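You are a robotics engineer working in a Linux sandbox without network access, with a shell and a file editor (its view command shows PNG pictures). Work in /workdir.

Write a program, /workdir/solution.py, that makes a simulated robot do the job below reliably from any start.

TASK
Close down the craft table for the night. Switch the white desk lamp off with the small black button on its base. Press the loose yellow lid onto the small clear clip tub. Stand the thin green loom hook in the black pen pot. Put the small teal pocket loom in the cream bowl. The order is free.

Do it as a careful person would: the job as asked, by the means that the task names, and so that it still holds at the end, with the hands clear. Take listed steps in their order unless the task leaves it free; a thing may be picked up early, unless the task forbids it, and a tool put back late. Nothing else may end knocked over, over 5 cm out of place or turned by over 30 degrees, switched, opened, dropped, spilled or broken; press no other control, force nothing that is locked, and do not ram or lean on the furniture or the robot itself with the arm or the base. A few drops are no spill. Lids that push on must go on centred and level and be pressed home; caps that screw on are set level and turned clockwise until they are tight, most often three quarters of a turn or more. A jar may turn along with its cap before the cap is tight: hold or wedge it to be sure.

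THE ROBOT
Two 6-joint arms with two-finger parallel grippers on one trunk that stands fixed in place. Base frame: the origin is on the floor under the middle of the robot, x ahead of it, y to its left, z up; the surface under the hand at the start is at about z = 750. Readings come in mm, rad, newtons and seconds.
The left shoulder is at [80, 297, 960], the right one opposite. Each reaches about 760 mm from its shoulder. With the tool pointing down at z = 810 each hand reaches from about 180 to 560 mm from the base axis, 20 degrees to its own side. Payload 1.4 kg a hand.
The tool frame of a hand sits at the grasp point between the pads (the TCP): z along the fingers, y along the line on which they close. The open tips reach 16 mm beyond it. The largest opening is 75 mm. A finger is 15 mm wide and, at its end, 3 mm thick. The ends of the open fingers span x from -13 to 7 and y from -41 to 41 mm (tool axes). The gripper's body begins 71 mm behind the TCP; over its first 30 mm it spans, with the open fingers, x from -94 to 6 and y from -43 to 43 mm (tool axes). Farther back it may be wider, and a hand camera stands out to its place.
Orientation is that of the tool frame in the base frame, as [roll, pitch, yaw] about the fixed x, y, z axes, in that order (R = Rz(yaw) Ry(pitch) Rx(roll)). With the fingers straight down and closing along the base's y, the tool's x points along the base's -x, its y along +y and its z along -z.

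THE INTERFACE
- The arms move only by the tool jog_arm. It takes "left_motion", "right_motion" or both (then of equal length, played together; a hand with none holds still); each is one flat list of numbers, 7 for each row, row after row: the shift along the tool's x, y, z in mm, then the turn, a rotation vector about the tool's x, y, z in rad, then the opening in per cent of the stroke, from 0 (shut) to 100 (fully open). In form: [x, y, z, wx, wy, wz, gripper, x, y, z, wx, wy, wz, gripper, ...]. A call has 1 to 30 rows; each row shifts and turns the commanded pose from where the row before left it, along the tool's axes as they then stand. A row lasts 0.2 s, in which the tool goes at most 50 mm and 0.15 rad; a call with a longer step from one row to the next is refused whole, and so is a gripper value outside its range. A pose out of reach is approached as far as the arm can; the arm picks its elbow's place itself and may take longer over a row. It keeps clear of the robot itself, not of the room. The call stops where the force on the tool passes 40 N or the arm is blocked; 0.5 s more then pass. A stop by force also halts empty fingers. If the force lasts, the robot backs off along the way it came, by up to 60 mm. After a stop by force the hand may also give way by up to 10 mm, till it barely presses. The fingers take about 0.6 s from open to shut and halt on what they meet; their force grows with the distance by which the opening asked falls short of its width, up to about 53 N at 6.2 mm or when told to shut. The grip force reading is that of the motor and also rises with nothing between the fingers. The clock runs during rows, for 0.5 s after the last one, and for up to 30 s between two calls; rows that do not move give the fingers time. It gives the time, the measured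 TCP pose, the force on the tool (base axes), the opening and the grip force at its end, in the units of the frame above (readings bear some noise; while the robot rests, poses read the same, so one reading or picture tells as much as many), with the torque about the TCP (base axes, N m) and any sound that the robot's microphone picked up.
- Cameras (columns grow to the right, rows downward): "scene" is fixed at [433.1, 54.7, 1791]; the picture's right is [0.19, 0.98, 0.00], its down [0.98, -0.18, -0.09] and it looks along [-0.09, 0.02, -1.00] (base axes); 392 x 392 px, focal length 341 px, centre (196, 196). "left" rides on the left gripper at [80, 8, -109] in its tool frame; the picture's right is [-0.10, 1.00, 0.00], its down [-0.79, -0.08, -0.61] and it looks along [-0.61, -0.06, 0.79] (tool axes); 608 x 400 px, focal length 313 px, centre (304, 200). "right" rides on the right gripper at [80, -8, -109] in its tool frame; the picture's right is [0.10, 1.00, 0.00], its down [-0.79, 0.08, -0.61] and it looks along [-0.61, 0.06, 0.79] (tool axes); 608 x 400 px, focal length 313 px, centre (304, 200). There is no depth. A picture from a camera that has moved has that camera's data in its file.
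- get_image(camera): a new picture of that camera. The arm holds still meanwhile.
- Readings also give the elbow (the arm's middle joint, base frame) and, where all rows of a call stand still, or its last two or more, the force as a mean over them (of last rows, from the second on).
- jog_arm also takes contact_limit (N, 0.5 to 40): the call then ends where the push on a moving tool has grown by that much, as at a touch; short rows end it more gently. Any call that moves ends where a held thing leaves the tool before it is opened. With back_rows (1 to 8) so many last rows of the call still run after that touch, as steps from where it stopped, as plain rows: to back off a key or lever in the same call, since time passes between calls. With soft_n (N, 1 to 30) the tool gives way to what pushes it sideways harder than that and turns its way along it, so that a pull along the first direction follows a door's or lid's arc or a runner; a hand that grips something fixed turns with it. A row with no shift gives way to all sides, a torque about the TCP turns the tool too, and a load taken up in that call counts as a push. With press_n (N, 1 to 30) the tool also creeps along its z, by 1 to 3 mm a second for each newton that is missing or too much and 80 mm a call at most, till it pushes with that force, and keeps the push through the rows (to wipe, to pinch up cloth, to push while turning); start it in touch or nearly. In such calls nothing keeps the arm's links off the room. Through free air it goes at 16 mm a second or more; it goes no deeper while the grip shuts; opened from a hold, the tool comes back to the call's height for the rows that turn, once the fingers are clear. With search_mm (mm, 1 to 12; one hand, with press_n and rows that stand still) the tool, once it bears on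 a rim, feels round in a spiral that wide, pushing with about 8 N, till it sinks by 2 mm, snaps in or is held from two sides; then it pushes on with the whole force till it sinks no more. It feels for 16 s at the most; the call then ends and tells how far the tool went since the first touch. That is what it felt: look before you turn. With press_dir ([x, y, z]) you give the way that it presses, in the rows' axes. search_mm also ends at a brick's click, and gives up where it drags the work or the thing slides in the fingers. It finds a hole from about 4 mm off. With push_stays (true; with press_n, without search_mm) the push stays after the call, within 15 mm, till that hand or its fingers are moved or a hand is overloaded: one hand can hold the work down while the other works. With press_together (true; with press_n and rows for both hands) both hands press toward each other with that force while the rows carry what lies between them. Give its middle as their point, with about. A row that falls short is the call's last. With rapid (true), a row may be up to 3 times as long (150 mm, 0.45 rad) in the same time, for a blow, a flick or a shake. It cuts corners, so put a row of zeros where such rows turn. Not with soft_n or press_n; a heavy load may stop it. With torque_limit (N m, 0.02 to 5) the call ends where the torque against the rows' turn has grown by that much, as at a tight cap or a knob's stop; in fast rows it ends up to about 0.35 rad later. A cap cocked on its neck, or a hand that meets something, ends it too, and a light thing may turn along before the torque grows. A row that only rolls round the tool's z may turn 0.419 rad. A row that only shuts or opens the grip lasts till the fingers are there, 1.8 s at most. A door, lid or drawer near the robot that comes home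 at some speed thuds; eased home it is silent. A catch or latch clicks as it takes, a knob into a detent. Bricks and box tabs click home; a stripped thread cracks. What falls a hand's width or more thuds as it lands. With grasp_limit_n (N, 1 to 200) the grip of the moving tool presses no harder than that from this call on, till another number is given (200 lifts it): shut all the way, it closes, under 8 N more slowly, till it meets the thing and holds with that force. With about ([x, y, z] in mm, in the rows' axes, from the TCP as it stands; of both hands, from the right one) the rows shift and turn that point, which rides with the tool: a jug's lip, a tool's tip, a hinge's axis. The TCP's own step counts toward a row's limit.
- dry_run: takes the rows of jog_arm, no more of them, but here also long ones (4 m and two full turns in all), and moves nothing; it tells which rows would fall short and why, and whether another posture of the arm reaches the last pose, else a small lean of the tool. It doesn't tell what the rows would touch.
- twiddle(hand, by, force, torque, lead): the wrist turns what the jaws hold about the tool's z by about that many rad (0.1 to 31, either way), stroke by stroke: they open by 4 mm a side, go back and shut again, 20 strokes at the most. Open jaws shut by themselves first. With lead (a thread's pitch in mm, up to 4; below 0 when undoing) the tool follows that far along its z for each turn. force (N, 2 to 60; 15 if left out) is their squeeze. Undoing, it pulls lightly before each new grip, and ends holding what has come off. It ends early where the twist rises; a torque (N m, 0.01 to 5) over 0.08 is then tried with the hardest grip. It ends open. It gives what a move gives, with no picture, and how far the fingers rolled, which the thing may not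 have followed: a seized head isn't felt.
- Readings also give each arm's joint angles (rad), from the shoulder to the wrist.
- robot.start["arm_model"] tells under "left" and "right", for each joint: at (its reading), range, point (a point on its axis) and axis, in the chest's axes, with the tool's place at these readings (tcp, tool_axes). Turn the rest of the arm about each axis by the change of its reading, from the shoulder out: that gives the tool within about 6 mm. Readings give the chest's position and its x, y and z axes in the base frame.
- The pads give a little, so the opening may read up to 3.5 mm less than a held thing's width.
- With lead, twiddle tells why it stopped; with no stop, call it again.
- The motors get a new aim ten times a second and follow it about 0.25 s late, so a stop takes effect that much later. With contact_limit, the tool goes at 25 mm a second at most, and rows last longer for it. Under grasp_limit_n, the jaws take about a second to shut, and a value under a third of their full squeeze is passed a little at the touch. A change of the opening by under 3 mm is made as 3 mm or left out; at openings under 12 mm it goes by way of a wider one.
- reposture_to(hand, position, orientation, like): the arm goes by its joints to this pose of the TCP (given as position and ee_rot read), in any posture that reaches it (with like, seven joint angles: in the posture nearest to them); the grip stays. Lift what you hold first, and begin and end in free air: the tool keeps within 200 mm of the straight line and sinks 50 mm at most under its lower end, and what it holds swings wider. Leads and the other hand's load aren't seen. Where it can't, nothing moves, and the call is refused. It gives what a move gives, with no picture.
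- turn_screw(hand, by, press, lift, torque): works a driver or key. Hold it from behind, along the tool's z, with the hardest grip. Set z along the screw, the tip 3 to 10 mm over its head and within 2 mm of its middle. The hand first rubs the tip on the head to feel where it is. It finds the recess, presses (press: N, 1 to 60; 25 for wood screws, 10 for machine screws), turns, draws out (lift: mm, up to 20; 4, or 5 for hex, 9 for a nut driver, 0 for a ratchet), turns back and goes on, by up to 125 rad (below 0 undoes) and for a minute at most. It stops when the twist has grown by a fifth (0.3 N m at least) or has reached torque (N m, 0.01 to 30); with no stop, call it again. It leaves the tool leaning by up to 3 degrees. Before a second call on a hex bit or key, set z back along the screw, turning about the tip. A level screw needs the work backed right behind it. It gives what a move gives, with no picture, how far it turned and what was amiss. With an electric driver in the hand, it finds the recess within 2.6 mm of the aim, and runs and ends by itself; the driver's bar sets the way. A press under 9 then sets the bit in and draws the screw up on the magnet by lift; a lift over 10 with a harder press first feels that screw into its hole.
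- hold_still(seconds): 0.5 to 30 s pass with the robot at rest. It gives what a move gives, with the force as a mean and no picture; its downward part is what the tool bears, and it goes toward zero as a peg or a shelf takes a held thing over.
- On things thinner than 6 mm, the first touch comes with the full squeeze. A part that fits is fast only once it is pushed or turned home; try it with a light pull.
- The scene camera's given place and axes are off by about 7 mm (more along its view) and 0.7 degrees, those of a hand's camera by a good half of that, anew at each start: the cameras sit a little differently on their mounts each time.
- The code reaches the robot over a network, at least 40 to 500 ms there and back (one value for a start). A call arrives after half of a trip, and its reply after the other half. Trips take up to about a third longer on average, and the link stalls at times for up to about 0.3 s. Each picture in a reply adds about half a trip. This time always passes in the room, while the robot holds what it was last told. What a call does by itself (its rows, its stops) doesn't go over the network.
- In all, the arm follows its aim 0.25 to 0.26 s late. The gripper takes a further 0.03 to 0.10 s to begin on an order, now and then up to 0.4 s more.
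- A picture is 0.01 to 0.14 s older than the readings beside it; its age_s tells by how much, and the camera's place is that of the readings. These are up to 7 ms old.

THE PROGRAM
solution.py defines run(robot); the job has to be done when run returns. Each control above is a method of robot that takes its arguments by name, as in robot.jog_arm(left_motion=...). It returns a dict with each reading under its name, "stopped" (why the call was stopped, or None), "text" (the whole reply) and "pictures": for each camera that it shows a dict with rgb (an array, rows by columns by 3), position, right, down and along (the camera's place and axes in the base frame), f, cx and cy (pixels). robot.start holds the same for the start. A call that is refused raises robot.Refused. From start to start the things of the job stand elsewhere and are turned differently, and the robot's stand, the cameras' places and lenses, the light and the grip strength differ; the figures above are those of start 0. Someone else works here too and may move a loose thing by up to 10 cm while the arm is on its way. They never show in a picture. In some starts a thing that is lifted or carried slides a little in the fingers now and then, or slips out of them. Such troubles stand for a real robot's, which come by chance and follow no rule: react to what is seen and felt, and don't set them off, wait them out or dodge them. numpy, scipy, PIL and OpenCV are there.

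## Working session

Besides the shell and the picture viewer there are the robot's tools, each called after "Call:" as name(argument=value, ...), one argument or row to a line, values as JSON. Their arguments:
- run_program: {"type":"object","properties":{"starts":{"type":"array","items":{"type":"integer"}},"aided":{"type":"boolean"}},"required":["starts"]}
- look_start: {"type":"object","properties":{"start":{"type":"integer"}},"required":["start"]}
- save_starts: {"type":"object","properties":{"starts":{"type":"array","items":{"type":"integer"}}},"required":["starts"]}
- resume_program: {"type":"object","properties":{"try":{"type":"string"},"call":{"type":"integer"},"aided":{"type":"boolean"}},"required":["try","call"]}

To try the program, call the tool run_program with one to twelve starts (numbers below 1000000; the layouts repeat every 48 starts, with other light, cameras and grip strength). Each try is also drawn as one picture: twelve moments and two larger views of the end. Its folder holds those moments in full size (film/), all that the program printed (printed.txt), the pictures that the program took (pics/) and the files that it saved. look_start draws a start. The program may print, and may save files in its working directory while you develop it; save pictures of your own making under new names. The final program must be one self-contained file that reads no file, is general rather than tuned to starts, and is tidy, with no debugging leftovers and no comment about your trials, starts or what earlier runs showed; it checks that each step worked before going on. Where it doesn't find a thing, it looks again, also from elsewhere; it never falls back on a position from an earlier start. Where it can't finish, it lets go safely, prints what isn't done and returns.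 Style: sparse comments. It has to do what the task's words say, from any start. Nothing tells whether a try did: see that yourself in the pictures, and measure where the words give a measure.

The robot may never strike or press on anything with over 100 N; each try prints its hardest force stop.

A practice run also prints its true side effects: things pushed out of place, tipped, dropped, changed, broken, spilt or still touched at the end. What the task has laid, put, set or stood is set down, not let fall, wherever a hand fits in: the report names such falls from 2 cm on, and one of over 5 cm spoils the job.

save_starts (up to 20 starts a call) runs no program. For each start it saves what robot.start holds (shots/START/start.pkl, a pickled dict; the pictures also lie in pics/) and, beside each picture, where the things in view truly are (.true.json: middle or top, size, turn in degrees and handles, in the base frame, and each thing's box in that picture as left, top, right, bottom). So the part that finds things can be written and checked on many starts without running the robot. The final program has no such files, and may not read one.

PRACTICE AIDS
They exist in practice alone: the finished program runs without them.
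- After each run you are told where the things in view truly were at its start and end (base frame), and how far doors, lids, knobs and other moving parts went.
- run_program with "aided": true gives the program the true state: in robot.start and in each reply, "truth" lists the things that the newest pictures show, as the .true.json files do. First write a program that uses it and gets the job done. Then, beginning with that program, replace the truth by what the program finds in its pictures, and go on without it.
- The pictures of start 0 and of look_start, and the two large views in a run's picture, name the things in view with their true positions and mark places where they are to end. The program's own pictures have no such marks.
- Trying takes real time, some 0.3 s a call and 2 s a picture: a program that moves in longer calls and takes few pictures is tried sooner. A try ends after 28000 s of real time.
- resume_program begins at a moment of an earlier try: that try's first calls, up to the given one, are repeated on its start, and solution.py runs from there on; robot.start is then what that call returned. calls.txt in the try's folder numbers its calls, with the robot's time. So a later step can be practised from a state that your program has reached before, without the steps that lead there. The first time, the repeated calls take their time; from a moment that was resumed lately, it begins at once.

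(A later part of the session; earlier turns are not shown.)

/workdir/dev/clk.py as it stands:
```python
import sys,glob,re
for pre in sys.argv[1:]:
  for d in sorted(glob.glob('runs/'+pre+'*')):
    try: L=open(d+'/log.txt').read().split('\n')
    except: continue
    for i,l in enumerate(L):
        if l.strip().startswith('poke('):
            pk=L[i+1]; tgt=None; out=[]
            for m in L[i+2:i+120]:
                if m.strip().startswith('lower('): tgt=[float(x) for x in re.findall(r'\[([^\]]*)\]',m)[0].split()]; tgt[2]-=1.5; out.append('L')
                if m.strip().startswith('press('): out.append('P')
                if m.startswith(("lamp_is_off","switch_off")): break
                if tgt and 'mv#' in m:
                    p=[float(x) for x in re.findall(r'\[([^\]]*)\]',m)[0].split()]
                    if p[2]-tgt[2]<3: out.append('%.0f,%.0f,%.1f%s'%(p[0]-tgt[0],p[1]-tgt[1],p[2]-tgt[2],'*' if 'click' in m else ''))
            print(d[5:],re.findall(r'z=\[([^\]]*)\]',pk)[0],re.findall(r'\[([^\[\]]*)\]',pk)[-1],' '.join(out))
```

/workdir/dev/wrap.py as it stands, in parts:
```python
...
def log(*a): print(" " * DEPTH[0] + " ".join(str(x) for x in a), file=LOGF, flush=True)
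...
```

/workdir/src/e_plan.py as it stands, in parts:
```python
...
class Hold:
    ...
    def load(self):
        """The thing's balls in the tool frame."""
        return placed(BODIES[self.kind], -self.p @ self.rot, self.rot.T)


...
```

Call:
run_program(
  starts=[99,31,27,8,19,1,18,9],
  aided=true,
)

```text
start 99: the program ran to its end; ended at 318 s after 149 calls; force stops 0; side effects: none; picture: runs/049_start99/film.png
truly, at the start (base frame, mm): desk lamp switch middle [720.0, 33.0, 772.0], slid to -0.0 (shut 0.0, open 2.0); clip tub middle [330.0, 194.0, 765.0], turned 122.0 degrees; spare loom hook middle [206.0, 19.0, 753.0], turned 91.0 degrees; pen pot top [326.0, 14.0, 754.0], turned -135.0 degrees; pocket loom middle [458.0, 22.0, 761.0], turned -9.0 degrees; sorting bowl top [249.0, -147.0, 757.0], turned -148.0 degrees; pencil middle [335.0, -17.0, 839.0], turned 106.0 degrees; pen middle [305.0, -5.0, 825.0], turned 47.0 degrees; pen middle [298.0, 20.0, 825.0], turned -15.0 degrees; pencil middle [317.0, 45.0, 839.0], turned -73.0 degrees; pen middle [353.0, 6.0, 825.0], turned 161.0 degrees; marker pen middle [339.0, 24.0, 821.0], turned -28.0 degrees; pen pot middle [326.0, 14.0, 799.0], turned -135.0 degrees; sorting bowl middle [249.0, -147.0, 769.0], turned -148.0 degrees; lid middle [540.0, 100.0, 755.0], turned -90.0 degrees
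truly, at the end (base frame, mm): desk lamp switch middle [720.0, 33.0, 772.0], slid to -0.0 (shut 0.0, open 2.0); clip tub middle [330.0, 194.0, 765.0], turned 122.0 degrees; spare loom hook middle [206.0, 19.0, 753.0], turned 91.0 degrees; pocket loom middle [458.0, 22.0, 761.0], turned -9.0 degrees; sorting bowl top [249.0, -147.0, 757.0], turned -148.0 degrees; sorting bowl middle [249.0, -147.0, 769.0], turned -148.0 degrees; pencil middle [317.0, 45.0, 839.0], turned -73.0 degrees; pen middle [298.0, 20.0, 825.0], turned -15.0 degrees; pencil middle [335.0, -17.0, 839.0], turned 106.0 degrees; marker pen middle [339.0, 24.0, 821.0], turned -28.0 degrees; pen middle [305.0, -5.0, 825.0], turned 47.0 degrees; loom hook middle [538.0, -492.0, 753.0], turned 48.0 degrees; pen middle [353.0, 6.0, 825.0], turned 161.0 degrees; pen pot middle [326.0, 14.0, 799.0], turned -135.0 degrees; kitchen scale middle [300.0, -700.0, 759.0], turned -90.0 degrees
truly, parts that move: desk lamp switch slides from 0 (shut) to 2 (open) mm: -0 at the start, -0 to 1 on the way, -0 at the end
Setback: the lamp's button cannot be made out.
[(True, 1, [727.3, 32.8]), (False, 0, [728.6, 35.0]), (True, 1, [730.0, 32.0]), (True, 1, [730.7, 30.8]), (True, 1, [729.8, 32.0])]

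start 31: the program ran to its end; ended at 219 s after 119 calls; force stops 0; side effects: none; picture: runs/049_start31/film.png
truly, at the start (base frame, mm): desk lamp switch middle [768.0, 392.0, 772.0], slid to -0.0 (shut 0.0, open 2.0); clip tub middle [382.0, 325.0, 765.0], turned 39.0 degrees; spare loom hook middle [401.0, 94.0, 753.0], turned 78.0 degrees; pen pot top [479.0, -21.0, 754.0], turned -142.0 degrees; pocket loom middle [623.0, 155.0, 761.0], turned 101.0 degrees; sorting bowl top [610.0, -134.0, 757.0], turned -49.0 degrees; pen middle [452.0, -11.0, 825.0], turned -22.0 degrees; pen middle [457.0, -38.0, 825.0], turned 40.0 degrees; pencil middle [474.0, 10.0, 839.0], turned -80.0 degrees; pencil middle [484.0, -53.0, 839.0], turned 99.0 degrees; marker pen middle [494.0, -12.0, 821.0], turned -35.0 degrees; pen middle [505.0, -32.0, 825.0], turned 154.0 degrees; pen pot middle [479.0, -21.0, 799.0], turned -142.0 degrees; box lid middle [360.0, 757.0, 957.0], turned -37.0 degrees; gift box middle [360.0, 757.0, 908.0], turned -37.0 degrees; top right chest drawer middle [333.0, 809.0, 735.0], slid to 0.0 (shut 0.0, open 343.0)
truly, at the end (base frame, mm): desk lamp switch middle [768.0, 392.0, 772.0], slid to -0.0 (shut 0.0, open 2.0); clip tub middle [382.0, 325.0, 765.0], turned 39.0 degrees; spare loom hook middle [401.0, 94.0, 753.0], turned 78.0 degrees; pen pot top [479.0, -21.0, 754.0], turned -142.0 degrees; pocket loom middle [623.0, 155.0, 761.0], turned 101.0 degrees; sorting bowl top [610.0, -134.0, 757.0], turned -49.0 degrees; pencil middle [484.0, -53.0, 839.0], turned 99.0 degrees; pen middle [457.0, -38.0, 825.0], turned 40.0 degrees; lid middle [594.0, 311.0, 755.0], turned -45.0 degrees; pen middle [452.0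, -11.0, 825.0], turned -22.0 degrees; pen middle [505.0, -32.0, 825.0], turned 154.0 degrees
truly, parts that move: desk lamp switch slides from 0 (shut) to 2 (open) mm: -0 at the start, -0 to 1.1 on the way, -0 at the end; top right chest drawer slides from 0 (shut) to 343 (open) mm: 0 at the start, 0 to 0 on the way, 0 at the end; band drawer slides from 0 (shut) to 280 (open) mm: 0 at the start, 0 to 0 on the way, 0 at the end
Setback: the lamp's button cannot be made out.
Setback: a move was cut short.
Setback: the lamp's button cannot be made out.
[(False, 0, [767.1, 386.5]), (False, 3, [768.2, 387.3]), (True, 1, [772.1, 389.1]), (False, 0, [776.8, 390.2]), (True, 1, [776.7, 390.3])]

start 27: the program ran to its end; ended at 268 s after 139 calls; force stops 0; side effects: none; picture: runs/049_start27/film.png
truly, at the start (base frame, mm): desk lamp switch middle [770.0, 184.0, 772.0], slid to -0.0 (shut 0.0, open 2.0); clip tub middle [488.0, 369.0, 765.0], turned -146.0 degrees; spare loom hook middle [286.0, 207.0, 753.0], turned -76.0 degrees; pen pot top [276.0, 3.0, 754.0], turned -160.0 degrees; pocket loom middle [396.0, 26.0, 761.0], turned 138.0 degrees; sorting bowl top [377.0, -137.0, 757.0], turned 112.0 degrees; pencil middle [271.0, -29.0, 839.0], turned 81.0 degrees; pen middle [249.0, -6.0, 825.0], turned 22.0 degrees; pen middle [297.0, -16.0, 825.0], turned 136.0 degrees; pencil middle [281.0, 35.0, 839.0], turned -97.0 degrees; pen middle [253.0, 20.0, 825.0], turned -40.0 degrees; marker pen middle [292.0, 7.0, 821.0], turned -53.0 degrees; pen pot middle [276.0, 3.0, 799.0], turned -160.0 degrees; sorting bowl middle [377.0, -137.0, 769.0], turned 112.0 degrees; lid middle [590.0, 250.0, 755.0], turned -90.0 degrees
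truly, at the end (base frame, mm): desk lamp switch middle [770.0, 184.0, 772.0], slid to -0.0 (shut 0.0, open 2.0); clip tub middle [488.0, 369.0, 765.0], turned -146.0 degrees; spare loom hook middle [286.0, 207.0, 753.0], turned -76.0 degrees; pen pot top [276.0, 3.0, 754.0], turned -160.0 degrees; pocket loom middle [396.0, 26.0, 761.0], turned 138.0 degrees; sorting bowl top [377.0, -137.0, 757.0], turned 112.0 degrees; kitchen scale middle [350.0, -550.0, 759.0], turned -90.0 degrees; kitchen scale tare button middle [264.0, -605.0, 769.0], slid to -0.0 (shut 0.0, open 2.0); sorting bowl middle [377.0, -137.0, 769.0], turned 112.0 degrees; pencil middle [271.0, -29.0, 839.0], turned 81.0 degrees; pen middle [253.0, 20.0, 825.0], turned -40.0 degrees; pen middle [297.0, -16.0, 825.0], turned 136.0 degrees; pen middle [249.0, -6.0, 825.0], turned 22.0 degrees; marker pen middle [292.0, 7.0, 821.0], turned -53.0 degrees; pen pot middle [276.0, 3.0, 799.0], turned -160.0 degrees; loom hook middle [588.0, -342.0, 753.0], turned 48.0 degrees
truly, parts that move: desk lamp switch slides from 0 (shut) to 2 (open) mm: -0 at the start, -0 to 1.3 on the way, -0 at the end; band drawer slides from 0 (shut) to 280 (open) mm: 0 at the start, 0 to 0 on the way, 0 at the end; kitchen scale tare button slides from 0 (shut) to 2 (open) mm: -0 at the start, -0 to -0 on the way, -0 at the end
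Setback: the lamp's button cannot be made out.
[(True, 1, [785.2, 186.4]), (True, 1, [785.7, 186.4]), (False, 0, [785.5, 186.4]), (True, 1, [785.3, 186.3]), (True, 1, [785.4, 186.0])]

start 8: the program ran to its end; ended at 223 s after 139 calls; force stops 0; side effects: none; picture: runs/049_start8/film.png
truly, at the start (base frame, mm): desk lamp switch middle [770.0, -117.0, 772.0], slid to -0.0 (shut 0.0, open 2.0); clip tub middle [505.0, 114.0, 765.0], turned 59.0 degrees; spare loom hook middle [329.0, -16.0, 753.0], turned 4.0 degrees; pen pot top [256.0, -162.0, 754.0], turned -141.0 degrees; pocket loom middle [441.0, -195.0, 761.0], turned -116.0 degrees; sorting bowl top [364.0, -438.0, 757.0], turned -104.0 degrees; pencil middle [261.0, -194.0, 839.0], turned 100.0 degrees; pencil middle [251.0, -131.0, 839.0], turned -79.0 degrees; pen middle [282.0, -173.0, 825.0], turned 155.0 degrees; pen middle [233.0, -179.0, 825.0], turned 41.0 degrees; marker pen middle [270.0, -153.0, 821.0], turned -35.0 degrees; pen middle [229.0, -153.0, 825.0], turned -21.0 degrees; pen pot middle [256.0, -162.0, 799.0], turned -141.0 degrees; sorting bowl middle [364.0, -438.0, 769.0], turned -104.0 degrees; band drawer middle [392.0, -220.0, 651.0], slid to 0.0 (shut 0.0, open 280.0); lid middle [590.0, -50.0, 755.0], turned -90.0 degrees
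truly, at the end (base frame, mm): desk lamp switch middle [770.0, -117.0, 772.0], slid to -0.0 (shut 0.0, open 2.0); clip tub middle [505.0, 114.0, 765.0], turned 59.0 degrees; spare loom hook middle [329.0, -16.0, 753.0], turned 4.0 degrees; pen pot top [256.0, -162.0, 754.0], turned -141.0 degrees; pocket loom middle [441.0, -195.0, 761.0], turned -116.0 degrees; sorting bowl top [364.0, -438.0, 757.0], turned -104.0 degrees; pencil middle [261.0, -194.0, 839.0], turned 100.0 degrees; pen middle [233.0, -179.0, 825.0], turned 41.0 degrees; pen middle [282.0, -173.0, 825.0], turned 155.0 degrees; sorting bowl middle [364.0, -438.0, 769.0], turned -104.0 degrees; pen middle [229.0, -153.0, 825.0], turned -21.0 degrees; marker pen middle [270.0, -153.0, 821.0], turned -35.0 degrees; pencil middle [251.0, -131.0, 839.0], turned -79.0 degrees; pen pot middle [256.0, -162.0, 799.0], turned -141.0 degrees; band drawer middle [392.0, -220.0, 651.0], slid to 0.0 (shut 0.0, open 280.0); C-clip middle [512.0, 126.0, 755.0], turned 9.0 degrees
truly, parts that move: desk lamp switch slides from 0 (shut) to 2 (open) mm: -0 at the start, -0 to 1.3 on the way, -0 at the end; band drawer slides from 0 (shut) to 280 (open) mm: 0 at the start, 0 to 0 on the way, 0 at the end
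[(True, 1, [768.3, -117.0]), (True, 1, [768.2, -117.3]), (True, 1, [768.5, -117.3]), (True, 1, [768.1, -117.2]), (True, 1, [768.4, -117.2])]

start 19: the program ran to its end; ended at 214 s after 140 calls; force stops 0; side effects: none; picture: runs/049_start19/film.png
truly, at the start (base frame, mm): desk lamp switch middle [770.0, -17.0, 772.0], slid to -0.0 (shut 0.0, open 2.0); clip tub middle [471.0, 21.0, 765.0], turned -135.0 degrees; spare loom hook middle [315.0, 170.0, 753.0], turned -1.0 degrees; pen pot top [240.0, -72.0, 754.0], turned 93.0 degrees; pocket loom middle [375.0, -166.0, 761.0], turned 83.0 degrees; sorting bowl top [362.0, -341.0, 757.0], turned 94.0 degrees; pencil middle [269.0, -86.0, 839.0], turned 156.0 degrees; marker pen middle [239.0, -89.0, 821.0], turned -160.0 degrees; pen middle [216.0, -87.0, 825.0], turned 29.0 degrees; pen middle [263.0, -55.0, 825.0], turned -147.0 degrees; pen middle [239.0, -44.0, 825.0], turned -85.0 degrees; pencil middle [211.0, -58.0, 839.0], turned -26.0 degrees; sorting bowl middle [362.0, -341.0, 769.0], turned 94.0 degrees; pen pot middle [240.0, -72.0, 799.0], turned 93.0 degrees; lid middle [590.0, 50.0, 755.0], turned -90.0 degrees
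truly, at the end (base frame, mm): desk lamp switch middle [770.0, -17.0, 772.0], slid to -0.0 (shut 0.0, open 2.0); clip tub middle [471.0, 21.0, 765.0], turned -135.0 degrees; spare loom hook middle [315.0, 170.0, 753.0], turned -1.0 degrees; pen pot top [240.0, -72.0, 754.0], turned 93.0 degrees; pocket loom middle [375.0, -166.0, 761.0], turned 83.0 degrees; sorting bowl top [362.0, -341.0, 757.0], turned 94.0 degrees; sorting bowl middle [362.0, -341.0, 769.0], turned 94.0 degrees; pencil middle [269.0, -86.0, 839.0], turned 156.0 degrees; pen middle [216.0, -87.0, 825.0], turned 29.0 degrees; marker pen middle [239.0, -89.0, 821.0], turned -160.0 degrees; pencil middle [211.0, -58.0, 839.0], turned -26.0 degrees; pen middle [263.0, -55.0, 825.0], turned -147.0 degrees; pen pot middle [240.0, -72.0, 799.0], turned 93.0 degrees; pen middle [239.0, -44.0, 825.0], turned -85.0 degrees; band drawer middle [392.0, -120.0, 651.0], slid to 0.0 (shut 0.0, open 280.0); loom hook middle [588.0, -542.0, 753.0], turned 48.0 degrees
truly, parts that move: desk lamp switch slides from 0 (shut) to 2 (open) mm: -0 at the start, -0 to 1.1 on the way, -0 at the end; band drawer slides from 0 (shut) to 280 (open) mm: 0 at the start, 0 to 0 on the way, 0 at the end
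[(True, 1, [772.1, -13.7]), (True, 1, [770.7, -12.1]), (True, 1, [771.8, -11.9]), (True, 1, [770.9, -11.9]), (True, 1, [770.8, -11.7])]

start 1: the program ran to its end; ended at 252 s after 163 calls; force stops 0; side effects: none; picture: runs/049_start1/film.png
truly, at the start (base frame, mm): desk lamp switch middle [720.0, 133.0, 772.0], slid to -0.0 (shut 0.0, open 2.0); clip tub middle [432.0, 327.0, 765.0], turned 140.0 degrees; spare loom hook middle [244.0, 306.0, 753.0], turned -166.0 degrees; pen pot top [358.0, -38.0, 754.0], turned -1.0 degrees; pocket loom middle [369.0, 69.0, 761.0], turned -33.0 degrees; sorting bowl top [336.0, -151.0, 757.0], turned 92.0 degrees; pencil middle [342.0, -66.0, 839.0], turned 62.0 degrees; pen middle [345.0, -13.0, 825.0], turned -65.0 degrees; marker pen middle [341.0, -36.0, 821.0], turned 106.0 degrees; pencil middle [374.0, -10.0, 839.0], turned -120.0 degrees; pen middle [373.0, -62.0, 825.0], turned 119.0 degrees; pen middle [386.0, -39.0, 825.0], turned -179.0 degrees; pen pot middle [358.0, -38.0, 799.0], turned -1.0 degrees; sorting bowl middle [336.0, -151.0, 769.0], turned 92.0 degrees; lid middle [540.0, 200.0, 755.0], turned -90.0 degrees
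truly, at the end (base frame, mm): desk lamp switch middle [720.0, 133.0, 772.0], slid to -0.0 (shut 0.0, open 2.0); clip tub middle [432.0, 327.0, 765.0], turned 140.0 degrees; spare loom hook middle [244.0, 306.0, 753.0], turned -166.0 degrees; pen pot top [358.0, -38.0, 754.0], turned -1.0 degrees; pocket loom middle [369.0, 69.0, 761.0], turned -33.0 degrees; sorting bowl top [336.0, -151.0, 757.0], turned 92.0 degrees; sorting bowl middle [336.0, -151.0, 769.0], turned 92.0 degrees; kitchen scale middle [300.0, -600.0, 759.0], turned -90.0 degrees; pencil middle [342.0, -66.0, 839.0], turned 62.0 degrees; pen middle [373.0, -62.0, 825.0], turned 119.0 degrees; loom hook middle [538.0, -392.0, 753.0], turned 48.0 degrees; kitchen scale tare button middle [214.0, -655.0, 769.0], slid to -0.0 (shut 0.0, open 2.0); marker pen middle [341.0, -36.0, 821.0], turned 106.0 degrees; pen middle [386.0, -39.0, 825.0], turned -179.0 degrees; pen middle [345.0, -13.0, 825.0], turned -65.0 degrees; pen pot middle [358.0, -38.0, 799.0], turned -1.0 degrees
truly, parts that move: desk lamp switch slides from 0 (shut) to 2 (open) mm: -0 at the start, -0 to 1.7 on the way, -0 at the end; kitchen scale tare button slides from 0 (shut) to 2 (open) mm: -0 at the start, -0 to -0 on the way, -0 at the end
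[(True, 1, [725.8, 123.2]), (True, 1, [726.1, 123.2]), (True, 1, [726.7, 123.2]), (True, 1, [726.9, 123.2]), (True, 1, [727.3, 123.0])]

start 18: the program ran to its end; ended at 221 s after 162 calls; force stops 0; side effects: none; picture: runs/049_start18/film.png
truly, at the start (base frame, mm): desk lamp switch middle [639.0, -450.0, 772.0], slid to -0.0 (shut 0.0, open 2.0); clip tub middle [407.0, -233.0, 765.0], turned -45.0 degrees; spare loom hook middle [479.0, -21.0, 753.0], turned 91.0 degrees; pen pot top [322.0, -164.0, 754.0], turned -138.0 degrees; pocket loom middle [381.0, -347.0, 761.0], turned -141.0 degrees; sorting bowl top [206.0, -470.0, 757.0], turned 11.0 degrees; pencil middle [315.0, -133.0, 839.0], turned -76.0 degrees; pen middle [295.0, -156.0, 825.0], turned -18.0 degrees; marker pen middle [336.0, -155.0, 821.0], turned -32.0 degrees; pen middle [301.0, -182.0, 825.0], turned 44.0 degrees; pen middle [349.0, -174.0, 825.0], turned 158.0 degrees; pencil middle [329.0, -195.0, 839.0], turned 103.0 degrees; sorting bowl middle [206.0, -470.0, 769.0], turned 11.0 degrees; C-clip middle [366.0, -430.0, 751.0], turned -91.0 degrees; pen pot middle [322.0, -164.0, 799.0], turned -138.0 degrees; peg loom middle [338.0, -667.0, 761.0], turned 36.0 degrees
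truly, at the end (base frame, mm): desk lamp switch middle [639.0, -450.0, 772.0], slid to -0.0 (shut 0.0, open 2.0); clip tub middle [407.0, -233.0, 765.0], turned -45.0 degrees; spare loom hook middle [479.0, -21.0, 753.0], turned 91.0 degrees; pen pot top [322.0, -164.0, 754.0], turned -138.0 degrees; pocket loom middle [381.0, -347.0, 761.0], turned -141.0 degrees; sorting bowl top [206.0, -470.0, 757.0], turned 11.0 degrees; pencil middle [329.0, -195.0, 839.0], turned 103.0 degrees; pen middle [301.0, -182.0, 825.0], turned 44.0 degrees; sorting bowl middle [206.0, -470.0, 769.0], turned 11.0 degrees; pen middle [295.0, -156.0, 825.0], turned -18.0 degrees; pen middle [349.0, -174.0, 825.0], turned 158.0 degrees; pencil middle [315.0, -133.0, 839.0], turned -76.0 degrees; marker pen middle [336.0, -155.0, 821.0], turned -32.0 degrees; pen pot middle [322.0, -164.0, 799.0], turned -138.0 degrees; band drawer middle [298.0, -256.0, 651.0], slid to 0.0 (shut 0.0, open 280.0); peg loom middle [338.0, -667.0, 761.0], turned 36.0 degrees
truly, parts that move: desk lamp switch slides from 0 (shut) to 2 (open) mm: -0 at the start, -0 to 1.3 on the way, -0 at the end; band drawer slides from 0 (shut) to 280 (open) mm: 0 at the start, 0 to 0 on the way, 0 at the end
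[(True, 1, [639.5, -444.7]), (True, 1, [638.5, -445.6]), (True, 1, [638.4, -445.8]), (True, 1, [638.1, -445.3]), (True, 1, [637.8, -445.3])]

start 9: the program ran to its end; ended at 230 s after 135 calls; force stops 0; side effects: none; picture: runs/049_start9/film.png
truly, at the start (base frame, mm): desk lamp switch middle [670.0, 134.0, 772.0], slid to -0.0 (shut 0.0, open 2.0); clip tub middle [294.0, 331.0, 765.0], turned 9.0 degrees; spare loom hook middle [242.0, 212.0, 753.0], turned -162.0 degrees; pen pot top [239.0, 80.0, 754.0], turned 20.0 degrees; pocket loom middle [339.0, 63.0, 761.0], turned 82.0 degrees; sorting bowl top [342.0, -204.0, 757.0], turned 134.0 degrees; pencil middle [234.0, 49.0, 839.0], turned 82.0 degrees; pen middle [262.0, 62.0, 825.0], turned 140.0 degrees; pen middle [266.0, 89.0, 825.0], turned -158.0 degrees; pencil middle [245.0, 112.0, 839.0], turned -99.0 degrees; marker pen middle [223.0, 76.0, 821.0], turned 126.0 degrees; pen middle [218.0, 99.0, 825.0], turned -44.0 degrees; C-clip middle [302.0, 320.0, 755.0], turned -162.0 degrees; C-clip middle [289.0, 318.0, 755.0], turned 104.0 degrees; C-clip middle [307.0, 333.0, 755.0], turned -42.0 degrees; C-clip middle [281.0, 329.0, 755.0], turned -110.0 degrees
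truly, at the end (base frame, mm): desk lamp switch middle [670.0, 134.0, 772.0], slid to -0.0 (shut 0.0, open 2.0); clip tub middle [294.0, 331.0, 765.0], turned 9.0 degrees; spare loom hook middle [242.0, 212.0, 753.0], turned -162.0 degrees; pocket loom middle [339.0, 63.0, 761.0], turned 82.0 degrees; sorting bowl top [342.0, -204.0, 757.0], turned 134.0 degrees; pencil middle [245.0, 112.0, 839.0], turned -99.0 degrees; sorting bowl middle [342.0, -204.0, 769.0], turned 134.0 degrees; pen middle [218.0, 99.0, 825.0], turned -44.0 degrees; pen middle [266.0, 89.0, 825.0], turned -158.0 degrees; kitchen scale middle [250.0, -600.0, 759.0], turned -90.0 degrees; marker pen middle [223.0, 76.0, 821.0], turned 126.0 degrees; loom hook middle [488.0, -392.0, 753.0], turned 48.0 degrees; pen middle [262.0, 62.0, 825.0], turned 140.0 degrees; pen pot middle [239.0, 80.0, 799.0], turned 20.0 degrees; pencil middle [234.0, 49.0, 839.0], turned 82.0 degrees; lid middle [490.0, 200.0, 755.0], turned -90.0 degrees
truly, parts that move: desk lamp switch slides from 0 (shut) to 2 (open) mm: -0 at the start, -0 to 1.5 on the way, -0 at the end
[(True, 1, [668.7, 135.2]), (True, 1, [669.3, 135.5]), (True, 1, [669.3, 135.5]), (True, 2, [669.2, 135.6]), (True, 1, [669.1, 135.6])]
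```

```bash
cd /workdir; python dev/clk.py 049 | cut -c1-250; grep -n "def measure_button" -A48 src/d_see.py; awk '/^switch_off/{n++} n==2' runs/049_start31/log.txt | cut -c1-200 | head -70
```

```text
049_start1  0.79 -0.21 -0.57  7.5  -2.53 15.7  L -4,2,-1.4 L -1,0,1.6 P -1,0,-0.5 -2,1,-1.8 -2,1,-1.8 -1,1,-1.3 -1,0,-1.6 -1,1,-2.1 -1,0,-2.5* 1,0,-1.9
049_start1  0.79 -0.21 -0.57  7.5  -2.53 15.7  L -1,1,1.7 P -2,1,0.6 -2,1,0.6 -3,2,-1.3 -2,1,-2.3 -3,1,-1.9 -2,1,-2.0 -3,0,-3.9* -1,-1,-2.3
049_start1  0.79 -0.21 -0.57  7.5  -2.53 15.7  L 1,-0,1.7 P -1,-1,-0.5 -1,-0,-0.2 -1,0,-0.7 -1,0,-0.6 -1,-1,-0.5 0,0,-0.7 0,1,-1.8* 2,-2,0.2
049_start1  0.79 -0.21 -0.57  7.5  -2.53 15.7  L -1,-1,1.0 P -1,-1,-0.1 -2,-1,-0.3 -1,-1,-0.9 -1,-1,-1.2 -1,-1,-1.1 -2,-1,-1.4 -2,-2,-2.1* 0,-2,-0.6
049_start1  0.79 -0.21 -0.57  7.5  -2.53 15.7  L 0,1,1.6 P -1,1,-0.8 -1,1,-0.5 -1,1,-0.9 -1,1,-0.8 -1,1,-0.6 -1,1,-0.6 -2,1,-2.6* 0,-1,-1.0
049_start18  0.66 -0.16 -0.74  7.5  2.3 15.7 L -2,1,1.6 P -2,1,1.3 -4,1,-1.0 -4,1,-1.4 -4,2,-1.2 -5,1,-1.3 -4,1,-1.5 -5,2,-1.9 -5,1,-2.5 -5,1,-3.1* -4,-0,-0.6
049_start18  0.66 -0.16 -0.74  7.5  2.3 15.7 L -3,1,-0.3 P -3,1,-1.4 -3,2,-1.0 -3,1,-1.0 -3,1,-1.5 -3,1,-1.9 -3,1,-2.3* -3,1,-1.7
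049_start18  0.66 -0.17 -0.74  7.5  2.3 15.7 L -2,0,-1.3 P -2,1,-1.8 -2,1,-1.5 -2,1,-2.1 -2,1,-1.6 -2,1,-1.8 -2,1,-2.4 -2,1,-2.5 -2,2,-3.0* -1,2,-2.2
049_start18  0.66 -0.16 -0.74  7.5  2.3 15.7 L -1,1,1.6 P -2,1,-1.4 -2,2,-1.3 -2,2,-1.4 -2,2,-1.5 -2,1,-1.6 -2,2,-1.7 -2,2,-2.2 -2,2,-2.8* -0,2,-1.1
049_start18  0.66 -0.16 -0.74  7.5  2.3 15.7 L -1,0,1.3 P -1,0,0.9 -1,1,-1.2 -1,2,-1.5 -2,-0,-1.4 -2,0,-1.4 -2,0,-1.8 -2,0,-2.1 -2,0,-2.3 -2,1,-2.5* -1,1,-1.7
049_start19  0.93  0.2  -0.3   0.   -2.98 15.7  L -1,0,1.0 P -2,0,0.0 -2,0,0.2 -2,1,-0.7 -2,0,-0.5 -2,0,-0.6 -2,1,-0.5 -2,0,-1.6* -1,1,0.8
049_start19  0.93  0.2  -0.3   0.   -2.98 15.7  L -1,0,-0.5 P -2,1,-1.3 -2,0,-1.6 -2,0,-2.3 -1,1,-2.2 -2,1,-2.0 -2,0,-3.3* -2,1,-2.0
049_start19  0.93  0.2  -0.3   0.   -2.98 15.7  L -1,-0,-1.6 P -1,-1,-1.8 -1,-1,-1.6 -1,-1,-2.0 -1,-0,-1.5 -1,-1,-2.4 -2,0,-1.8 -2,-0,-3.5* -1,-1,-1.7
049_start19  0.93  0.2  -0.3   0.   -2.98 15.7  L -0,0,1.4 P -1,-0,-0.6 -1,-0,-1.2 -1,-0,-1.2 -1,-1,-1.2 -1,-1,-1.5 -2,-0,-2.3 -1,-1,-2.5 -2,-0,-3.4* -2,-0,-1.8
049_start19  0.93  0.2  -0.3   0.   -2.98 15.7  L -0,-0,2.8 -0,-1,2.6 -1,0,0.7 P -2,-0,-1.7 -2,0,-1.6 -2,-0,-1.4 -2,-0,-1.8 -2,-0,-2.1 -2,1,-1.9 -2,-0,-2.7 -2,-1,-3.4* -2,-0,-1.1
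049_start27  0.9  -0.06 -0.42  7.5   2.87 15.7  L -3,1,2.0 P -3,1,1.0 -4,1,0.2 -4,1,0.0 -4,2,-1.5 -4,2,-1.8 -4,2,-1.6 -5,3,-2.0 -8,3,-7.5* -6,2,-6.7
049_start27  0.9  -0.06 -0.42  7.5   2.87 15.7  L -1,2,2.1 0,0,2.5 -0,0,2.8 -0,1,2.3 -0,-0,2.2 -1,1,0.9 P -1,-0,-2.2 -1,-0,-2.1 -0,-1,-3.0 -0,-1,-2.6 -1,-0,-2.2 -1,-0,-3.0 -1,-0,-3.1* 1,-1,-1.8
049_start27  0.9  -0.06 -0.42  7.5   2.87 15.7  
049_start27  0.9  -0.06 -0.42  7.5   2.87 15.7  L 1,1,2.8 -2,0,-1.3 P -3,-0,-2.8 -2,0,-2.7 -2,0,-2.6 -2,-0,-2.9 -2,-1,-3.1 -2,-0,-3.6 -2,0,-4.6* -1,0,-1.8
049_start27  0.9  -0.06 -0.42  7.5   2.87 15.7  L -1,-1,-0.6 P -0,-1,-1.7 -1,-0,-1.0 -1,-0,-1.8 -1,1,-1.1 -1,0,-1.6 -1,0,-2.7 -1,1,-3.0 -1,1,-3.3* -0,0,-1.8
049_start31  0.87  0.26 -0.42  7.5  -2.87 15.7  
049_start31  0.87  0.27 -0.42  7.5  -2.87 15.7  L -1,-1,0.1 P -4,-1,-4.8 -4,-1,-11.1 -6,-1,-16.7*
049_start31  0.89  0.19 -0.42  7.5  -2.87 15.7  L -0,-1,2.0 P -1,-1,1.5 0,-1,0.7 -0,-2,1.5 -0,-2,0.7 0,-3,0.4 0,-2,-0.1 -0,-1,-0.1 -1,-2,0.0* 0,-0,0.4
049_start31  0.89  0.19 -0.42  7.5  -2.87 15.7  
049_start31  0.89  0.19 -0.42  7.5  -2.87 15.7  L -4,-0,-1.1 L -3,-0,-0.5 P -2,1,0.3* -3,1,0.2
049_start8  0.88  0.23 -0.42  7.5   2.87 15.7  L -0,-1,2.5 1,1,2.7 -1,-1,-0.8 P -1,-0,-1.6 -0,-1,-1.1 -1,-0,-2.0 -1,-0,-2.7* 0,-1,-1.4
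049_start8  0.88  0.23 -0.42  7.5   2.87 15.7  L -1,-1,2.5 -0,-1,0.5 P -1,0,0.5 -1,-2,-0.3 -2,-1,0.1 -2,-1,0.1 -3,-1,-0.4 -2,-2,-0.6 -3,-2,-0.2 -3,-1,-1.2 -4,-1,-2.7* -2,-0,2.1
049_start8  0.88  0.23 -0.42  7.5   2.87 15.7  L -1,-1,-0.3 P -1,-1,-0.5 -1,-1,-1.0 -1,-1,-1.4 -1,-0,-2.2* -1,0,-1.3
049_start8  0.88  0.23 -0.42  7.5   2.87 15.7  L -3,-1,1.0 P -3,-0,0.6 -3,-1,-1.1 -3,-1,-1.1 -3,-1,-1.3 -3,-1,-2.0 -3,-1,-2.3* -2,-0,-1.2
049_start8  0.88  0.23 -0.42  7.5   2.87 15.7  L -1,-0,2.4 -2,-1,-1.9 P -2,-1,-2.2 -1,-2,-2.4 -1,-2,-2.5 -2,-2,-2.0 -2,-2,-2.6 -2,-2,-2.5 -2,-2,-3.5* -1,-2,-2.0
049_start9  0.59 -0.16 -0.79  7.48 -2.58 15.7  L -3,1,2.8 -2,1,-2.5 P -3,1,-2.0 -2,2,-2.1 -3,1,-2.2 -3,1,-2.6 -3,1,-2.5* -3,0,-1.7
049_start9  0.59 -0.16 -0.79  7.48 -2.58 15.7  L -3,1,1.7 P -5,2,-1.0 -6,2,-1.1 -6,2,-1.8 -6,2,-1.6 -5,2,-2.8* -5,2,-1.8
049_start9  0.59 -0.16 -0.79  7.48 -2.58 15.7  L -2,1,-1.3 P -4,0,-1.1 -4,0,-1.4 -4,0,-1.6 -4,-0,-1.1 -4,1,-1.7 -4,0,-2.0 -4,1,-3.2* -3,0,-2.2
049_start9  0.59 -0.16 -0.79  7.48 -2.58 15.7  L -3,1,-2.0 P -3,1,-2.1* -3,1,-2.7*
049_start9  0.59 -0.16 -0.79  7.48 -2.58 15.7  L -4,2,-2.2*
049_start99  0.82 -0.33 -0.46  7.5  -2.86 15.7  L -1,1,2.8 -1,-1,2.0 P -1,1,-1.2 -2,1,-2.5 -2,1,-2.8 -2,1,-2.6 -2,1,-2.6 -2,0,-2.4 -2,1,-2.6* -1,-0,-1.5
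049_start99  0.82 -0.33 -0.46  7.5  -2.86 15.7  
049_start99  0.84 -0.34 -0.42  7.5  -2.87 15.7  L -0,-1,0.4 P -1,-1,-0.6 -1,-0,-0.7 -1,-0,-1.1 -1,-1,-0.8 -1,-1,-1.1 -1,-1,-1.3 -1,-1,-2.4* -0,-1,-0.9
049_start99  0.84 -0.34 -0.42  7.5  -2.87 15.7  L -0,0,1.1 P -1,0,0.8 -1,0,-1.4 -1,0,-1.4 -1,0,-1.0 -1,0,-1.1 -1,1,-1.7 -2,-0,-1.8 -2,-0,-2.5*
049_start99  0.84 -0.34 -0.42  7.5  -2.87 15.7  L -1,-1,2.7 0,1,1.5 P 0,1,1.7 -0,1,-0.3 -1,1,-0.7 -1,1,-0.8 -1,1,-0.8 1,1,-1.6* 2,-0,0.0
262:def measure_button(view, near):
263-    def shape(x):
264-        return SHAPES["button"] * [1, 1, x[2]] + [x[0], x[1], BUTTON_TOP]
265-
266-    dark = (dark_spot(view) > 0.5) & (view.free > 0)
267-    _, labels, stats, centres = cv2.connectedComponentsWithStats(dark.astype(np.uint8))
268-    spots = view.on_plane(centres, BUTTON_TOP - 2)[:, :2]
269-    for label in np.flatnonzero((norm(spots - near[:2]) < 25) & (stats[:, 4] > 40) & (stats[:, 4] < 2500)):
270-        fit = fit_outline(view, labels == label, shape, np.r_[spots[label], 1], np.array([20, 20, 0.4]))
271-        if fit:
272-            return np.r_[fit[0][:2], near[2]]
273-    return None
274-
275-
276-def measure(views, kind, near, known=None):
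277-    """A thing's pose from pictures of the place near, or None."""
278-    if kind == "hook":
279-        return consensus([seen for view in views for seen in spot_hook(view, known)], 2 * np.pi)
280-    if kind in HUES:
281-        return consensus([seen for view in views for seen in spot_flat(view, kind)], np.pi)
282-    if kind == "pot":
283-        return measure_pot(views, near)
284-    return measure_lamp(views, near) if kind == "lamp" else measure_ring(views, kind, near)
285-
286-
287-def middle(kind, pose):
288-    return pose[:2] + {"hook": HOOK_LENGTH / 2, "lamp": BUTTON_OUT}.get(kind, 0) * heading(pose[2])[:2]
289-
290-
291-def hints(views, kind, box=TABLE_BOX):
292-    """Places where a thing may be, the likeliest first."""
293-    step, first = 1.5, []
294-    if kind in HUES:
295-        pose = measure(views, kind, None)
296-        first = [] if pose is None else [middle(kind, pose)]
297-        image, least = blur(mean_map(views, lambda view: hued(view, kind) > 80, box, step, TABLE + 6), 12), 0.03
298-    elif kind == "pot":
299-        caps, walls = mean_map(views, reddish, box, step, MARKER_TOP - 2), mean_map(views, darkish, box, step, 800)
300-        image, least = blur(caps, 3) * blur(walls, 10), 0.15
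301-    else:
302-        image, least = ring_map(views, kind, box, step), 0.45 * RIMS[kind][2]
303-    return first + [top[:2] for top in peaks(image, box, step, 3, 50) if top[2] > least]
switch_off() #46
 find(lamp) #46
  inspect(lamp, [801.25 427.65]) #46
   look(lamp, [801.25 427.65], []) #46
    usable_arms() #46
     => [left, right] 0.0s
    mv#47 l t110 [686.7 366.4 886.6] F [5.2 0.4 1.7] o0.0 g38 lag [ 2  1 18 11  7 -2]
    set_grip(left, 75.00) #47
     mv#48 l t112 [682.5 366.8 880.1] F [-1.2  0.8  0.4] o75.0 g0 lag [  1  -9  22 -14   2  -2]
    pic 21 left ties 2 slack [ 0.3  2.2  2.4  2.  -0.1 -0. ]
    => [view] 3.3s
   measure([view], lamp, [801.25 427.65]) #49
    => [768.19 387.3    0.92] 0.0s
   => True 3.4s
 poke([768.19 387.3  775.  ], [lamp]) #49
  => [left, [758.51 380.91 788.28], R(z=[ 0.87  0.27 -0.42]), [ 7.5  -2.87 15.7 ]] 0.1s
 set_grip(left, 0) #49
  mv#50 l t114 [678.8 367.5 868.6] F [-0.8  0.7 -0.1] o0.0 g42 lag [ 1 -1 -2  2  2 -1]
 mv#51 l t116 [708.4 366.  861.4] F [ 7.  -0.9 -3. ] o0.0 g41 lag [ -5 -17 -12   1  -7   3]
 pic 22 left ties 5 slack [-0.3  2.3  3.4  1.3 -1.   0.3]
 measure_button(view, [768.19 387.3    0.92]) #52
  => [772.12 389.05   0.92] 0.0s
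 mv#53 l t120 [766.6 381.8 792.9] F [ 1.5 -0.8  0.5] o0.0 g42 lag [ -9 -38  60 -58 -10  -6]
 lower(left, [764.64 383.34 789.78], None) #53
  mv#54 l t121 [775.8 383.9 827.4] F [-4.8 -0.9  2.8] o0.0 g42 lag [ -8  57 -41  58   0  -5]
  mv#55 l t122 [763.7 385.8 806.6] F [-10.2  -0.6   2.3] o0.0 g42 lag [  0   6 -25   7   6   0]
  mv#56 l t123 [765.1 384.4 801.2] F [ 6.2  1.  -0.8] o0.0 g41 lag [  0  29 -33  12  -5   2]
  mv#57 l t124 [764.2 384.6 793.8] F [-0.1  1.5  0. ] o0.0 g42 lag [  2  11 -12  11  -2   2]
  mv#58 l t126 [764.5 383.9 794.2] F [ 3.2  0.3 -0.4] o0.0 g42 lag [  2  15 -12   4  -3   3]
  mv#59 l t127 [765.1 383.1 793.8] F [3.9 0.2 0.5] o0.0 g42 lag [ 2 11  0 -3 -1  3]
  mv#60 l t128 [763.3 382.3 788.4] F [-3.1  0.5  1.3] o0.0 g41 lag [ -1  15 -20  11  -5   2]
  => -1.38 5.9s
 press(left, [ 7.5  -2.87 15.7 ], arr(14,), click, 768.00) #60
  mv#61 l t129 [760.2 382.4 783.5] F [-11.4   0.4   2.4] o0.0 g41 lag [  0  39 -77  47  -4   1]
  mv#62 l t130 [760.4 382.5 777.2] F [ 7.2  0.9 -0.9] o0.0 g42 lag [  0 -15  25 -17  -4   1]
  mv#63 l t131 [758.2 382.  771.6] F [ 2.2  0.  -1.2] o0.0 g42 lag [ -2 -39  53 -51  -8   1] >> None ['heard: click']
  => True 5.2s
 leave_button(left, [ 7.5  -2.87 15.7 ]) #63
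  mv#64 l t133 [776.1 382.7 837.6] F [-3.9  0.2  2.5] o0.0 g42 lag [ 0  8 35  2 -3  1] >> None ['heard: click']
 mv#65 l t137 [698.1 370.1 824.4] F [-5.   1.5  0.3] o0.0 g42 lag [0 0 0 0 0 0] >> stopped in row 14 (left hand): the arm was blocked; the commanded pose is now the measured one ['heard: click', 'stop
 TROUBLE a move was cut short
recover() #65
 draw_back() #65
```

```bash
cd /workdir; export OPENBLAS_NUM_THREADS=1; python - <<'EOF'
import pickle, numpy as np
np.set_printoptions(precision=3, suppress=True, linewidth=220)
d=pickle.load(open('runs/049_start31/log.pkl','rb'))
for i,m in enumerate(d['moves']):
    if 22<=i<=46: print(i,m[0],'q',m[2],'order',m[3],'n',m[6],'z %.0f'%m[8])
EOF
grep -n "mv#65" runs/049_start31/log.txt | cut -c1-700; sed -n '50,68p' runs/049_start31/calls.txt | cut -c1-200
```

```text
22 left q [ 0.097  0.57   1.233  1.278  1.99  -0.428] order [ 0.1    0.585  1.226  1.263  2.004 -0.438] n 10 z 966
23 left q [ 0.068  1.225  0.596  0.664  2.121 -0.85 ] order [ 0.066  1.242  0.599  0.66   2.129 -0.849] n 8 z 881
24 left q [ 0.068  1.236  0.604  0.647  2.126 -0.858] order [ 0.064  1.241  0.589  0.658  2.127 -0.855] n 1 z 881
25 left q [-0.013  1.029  1.241 -0.154  1.832 -0.675] order [-0.014  1.012  1.211 -0.142  1.83  -0.662] n 7 z 857
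26 left q [ 0.069  1.244  0.564  0.67   2.126 -0.838] order [ 0.071  1.217  0.667  0.641  2.13  -0.846] n 7 z 887
27 left q [ 0.07   1.254  0.559  0.695  2.131 -0.839] order [ 0.073  1.26   0.557  0.676  2.132 -0.843] n 1 z 880
28 left q [ 0.071  1.246  0.583  0.679  2.131 -0.84 ] order [ 0.073  1.26   0.557  0.676  2.132 -0.843] n 1 z 869
29 left q [-0.005  1.018  1.207 -0.132  1.838 -0.666] order [-0.008  1.013  1.181 -0.141  1.829 -0.663] n 7 z 861
30 left q [-0.031  1.573  0.353  0.175  1.812 -0.679] order [-0.039  1.507  0.496  0.075  1.803 -0.684] n 12 z 793
31 left q [-0.033  1.486  0.46   0.069  1.815 -0.68 ] order [-0.037  1.591  0.365  0.185  1.82  -0.684] n 2 z 827
32 left q [-0.031  1.483  0.478  0.132  1.825 -0.686] order [-0.026  1.547  0.38   0.207  1.835 -0.684] n 2 z 807
33 left q [-0.028  1.507  0.462  0.121  1.822 -0.686] order [-0.023  1.584  0.377  0.191  1.822 -0.682] n 2 z 801
34 left q [-0.029  1.529  0.442  0.129  1.819 -0.686] order [-0.022  1.586  0.381  0.197  1.822 -0.682] n 2 z 794
35 left q [-0.028  1.529  0.441  0.13   1.818 -0.686] order [-0.02   1.589  0.381  0.19   1.82  -0.681] n 2 z 794
36 left q [-0.027  1.536  0.427  0.137  1.815 -0.685] order [-0.02   1.591  0.381  0.189  1.819 -0.68 ] n 2 z 794
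37 left q [-0.026  1.535  0.446  0.125  1.819 -0.684] order [-0.022  1.593  0.382  0.19   1.818 -0.68 ] n 2 z 788
38 left q [-0.026  1.514  0.506  0.095  1.817 -0.682] order [-0.024  1.555  0.455  0.124  1.812 -0.685] n 1 z 784
39 left q [-0.027  1.568  0.404  0.16   1.816 -0.682] order [-0.024  1.556  0.455  0.126  1.812 -0.685] n 1 z 777
40 left q [-0.025  1.589  0.373  0.187  1.822 -0.683] order [-0.024  1.552  0.453  0.119  1.813 -0.686] n 1 z 772
41 left q [-0.026  1.534  0.293  0.209  1.82  -0.682] order [-0.023  1.532  0.38   0.18   1.816 -0.685] n 6 z 838
42 left q [-0.006  1.063  1.221 -0.127  1.834 -0.665] order [-0.006  1.063  1.221 -0.127  1.834 -0.665] n 14 z 824
43 left q [ 0.072  1.197  0.638  0.635  2.129 -0.842] order [ 0.076  1.198  0.668  0.631  2.134 -0.848] n 6 z 883
44 left q [ 0.071  1.194  0.655  0.629  2.129 -0.848] order [ 0.076  1.213  0.631  0.64   2.134 -0.847] n 1 z 880
45 left q [ 0.072  1.198  0.658  0.629  2.129 -0.848] order [ 0.076  1.213  0.631  0.64   2.134 -0.847] n 1 z 880
46 left q [-0.033  1.012  1.21  -0.164  1.728 -0.724] order [-0.037  1.     1.222 -0.176  1.724 -0.717] n 7 z 870
146: mv#65 l t137 [698.1 370.1 824.4] F [-5.   1.5  0.3] o0.0 g42 lag [0 0 0 0 0 0] >> stopped in row 14 (left hand): the arm was blocked; the commanded pose is now the measured one ['heard: click', 'stopped in row 14 (left hand): the arm was blocked; the commanded pose is now the measured one']
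50 113.6 s jog_arm
51 115.7 s jog_arm
52 116.0 s get_image
53 119.7 s jog_arm
54 120.9 s jog_arm
55 122.0 s jog_arm
56 123.4 s jog_arm
57 124.5 s jog_arm
58 125.6 s jog_arm
59 126.7 s jog_arm
60 127.9 s jog_arm
61 128.8 s jog_arm
62 129.8 s jog_arm
63 130.7 s jog_arm
64 132.6 s jog_arm
65 136.6 s jog_arm
66 138.8 s jog_arm
67 140.1 s jog_arm
68 140.4 s get_image
```

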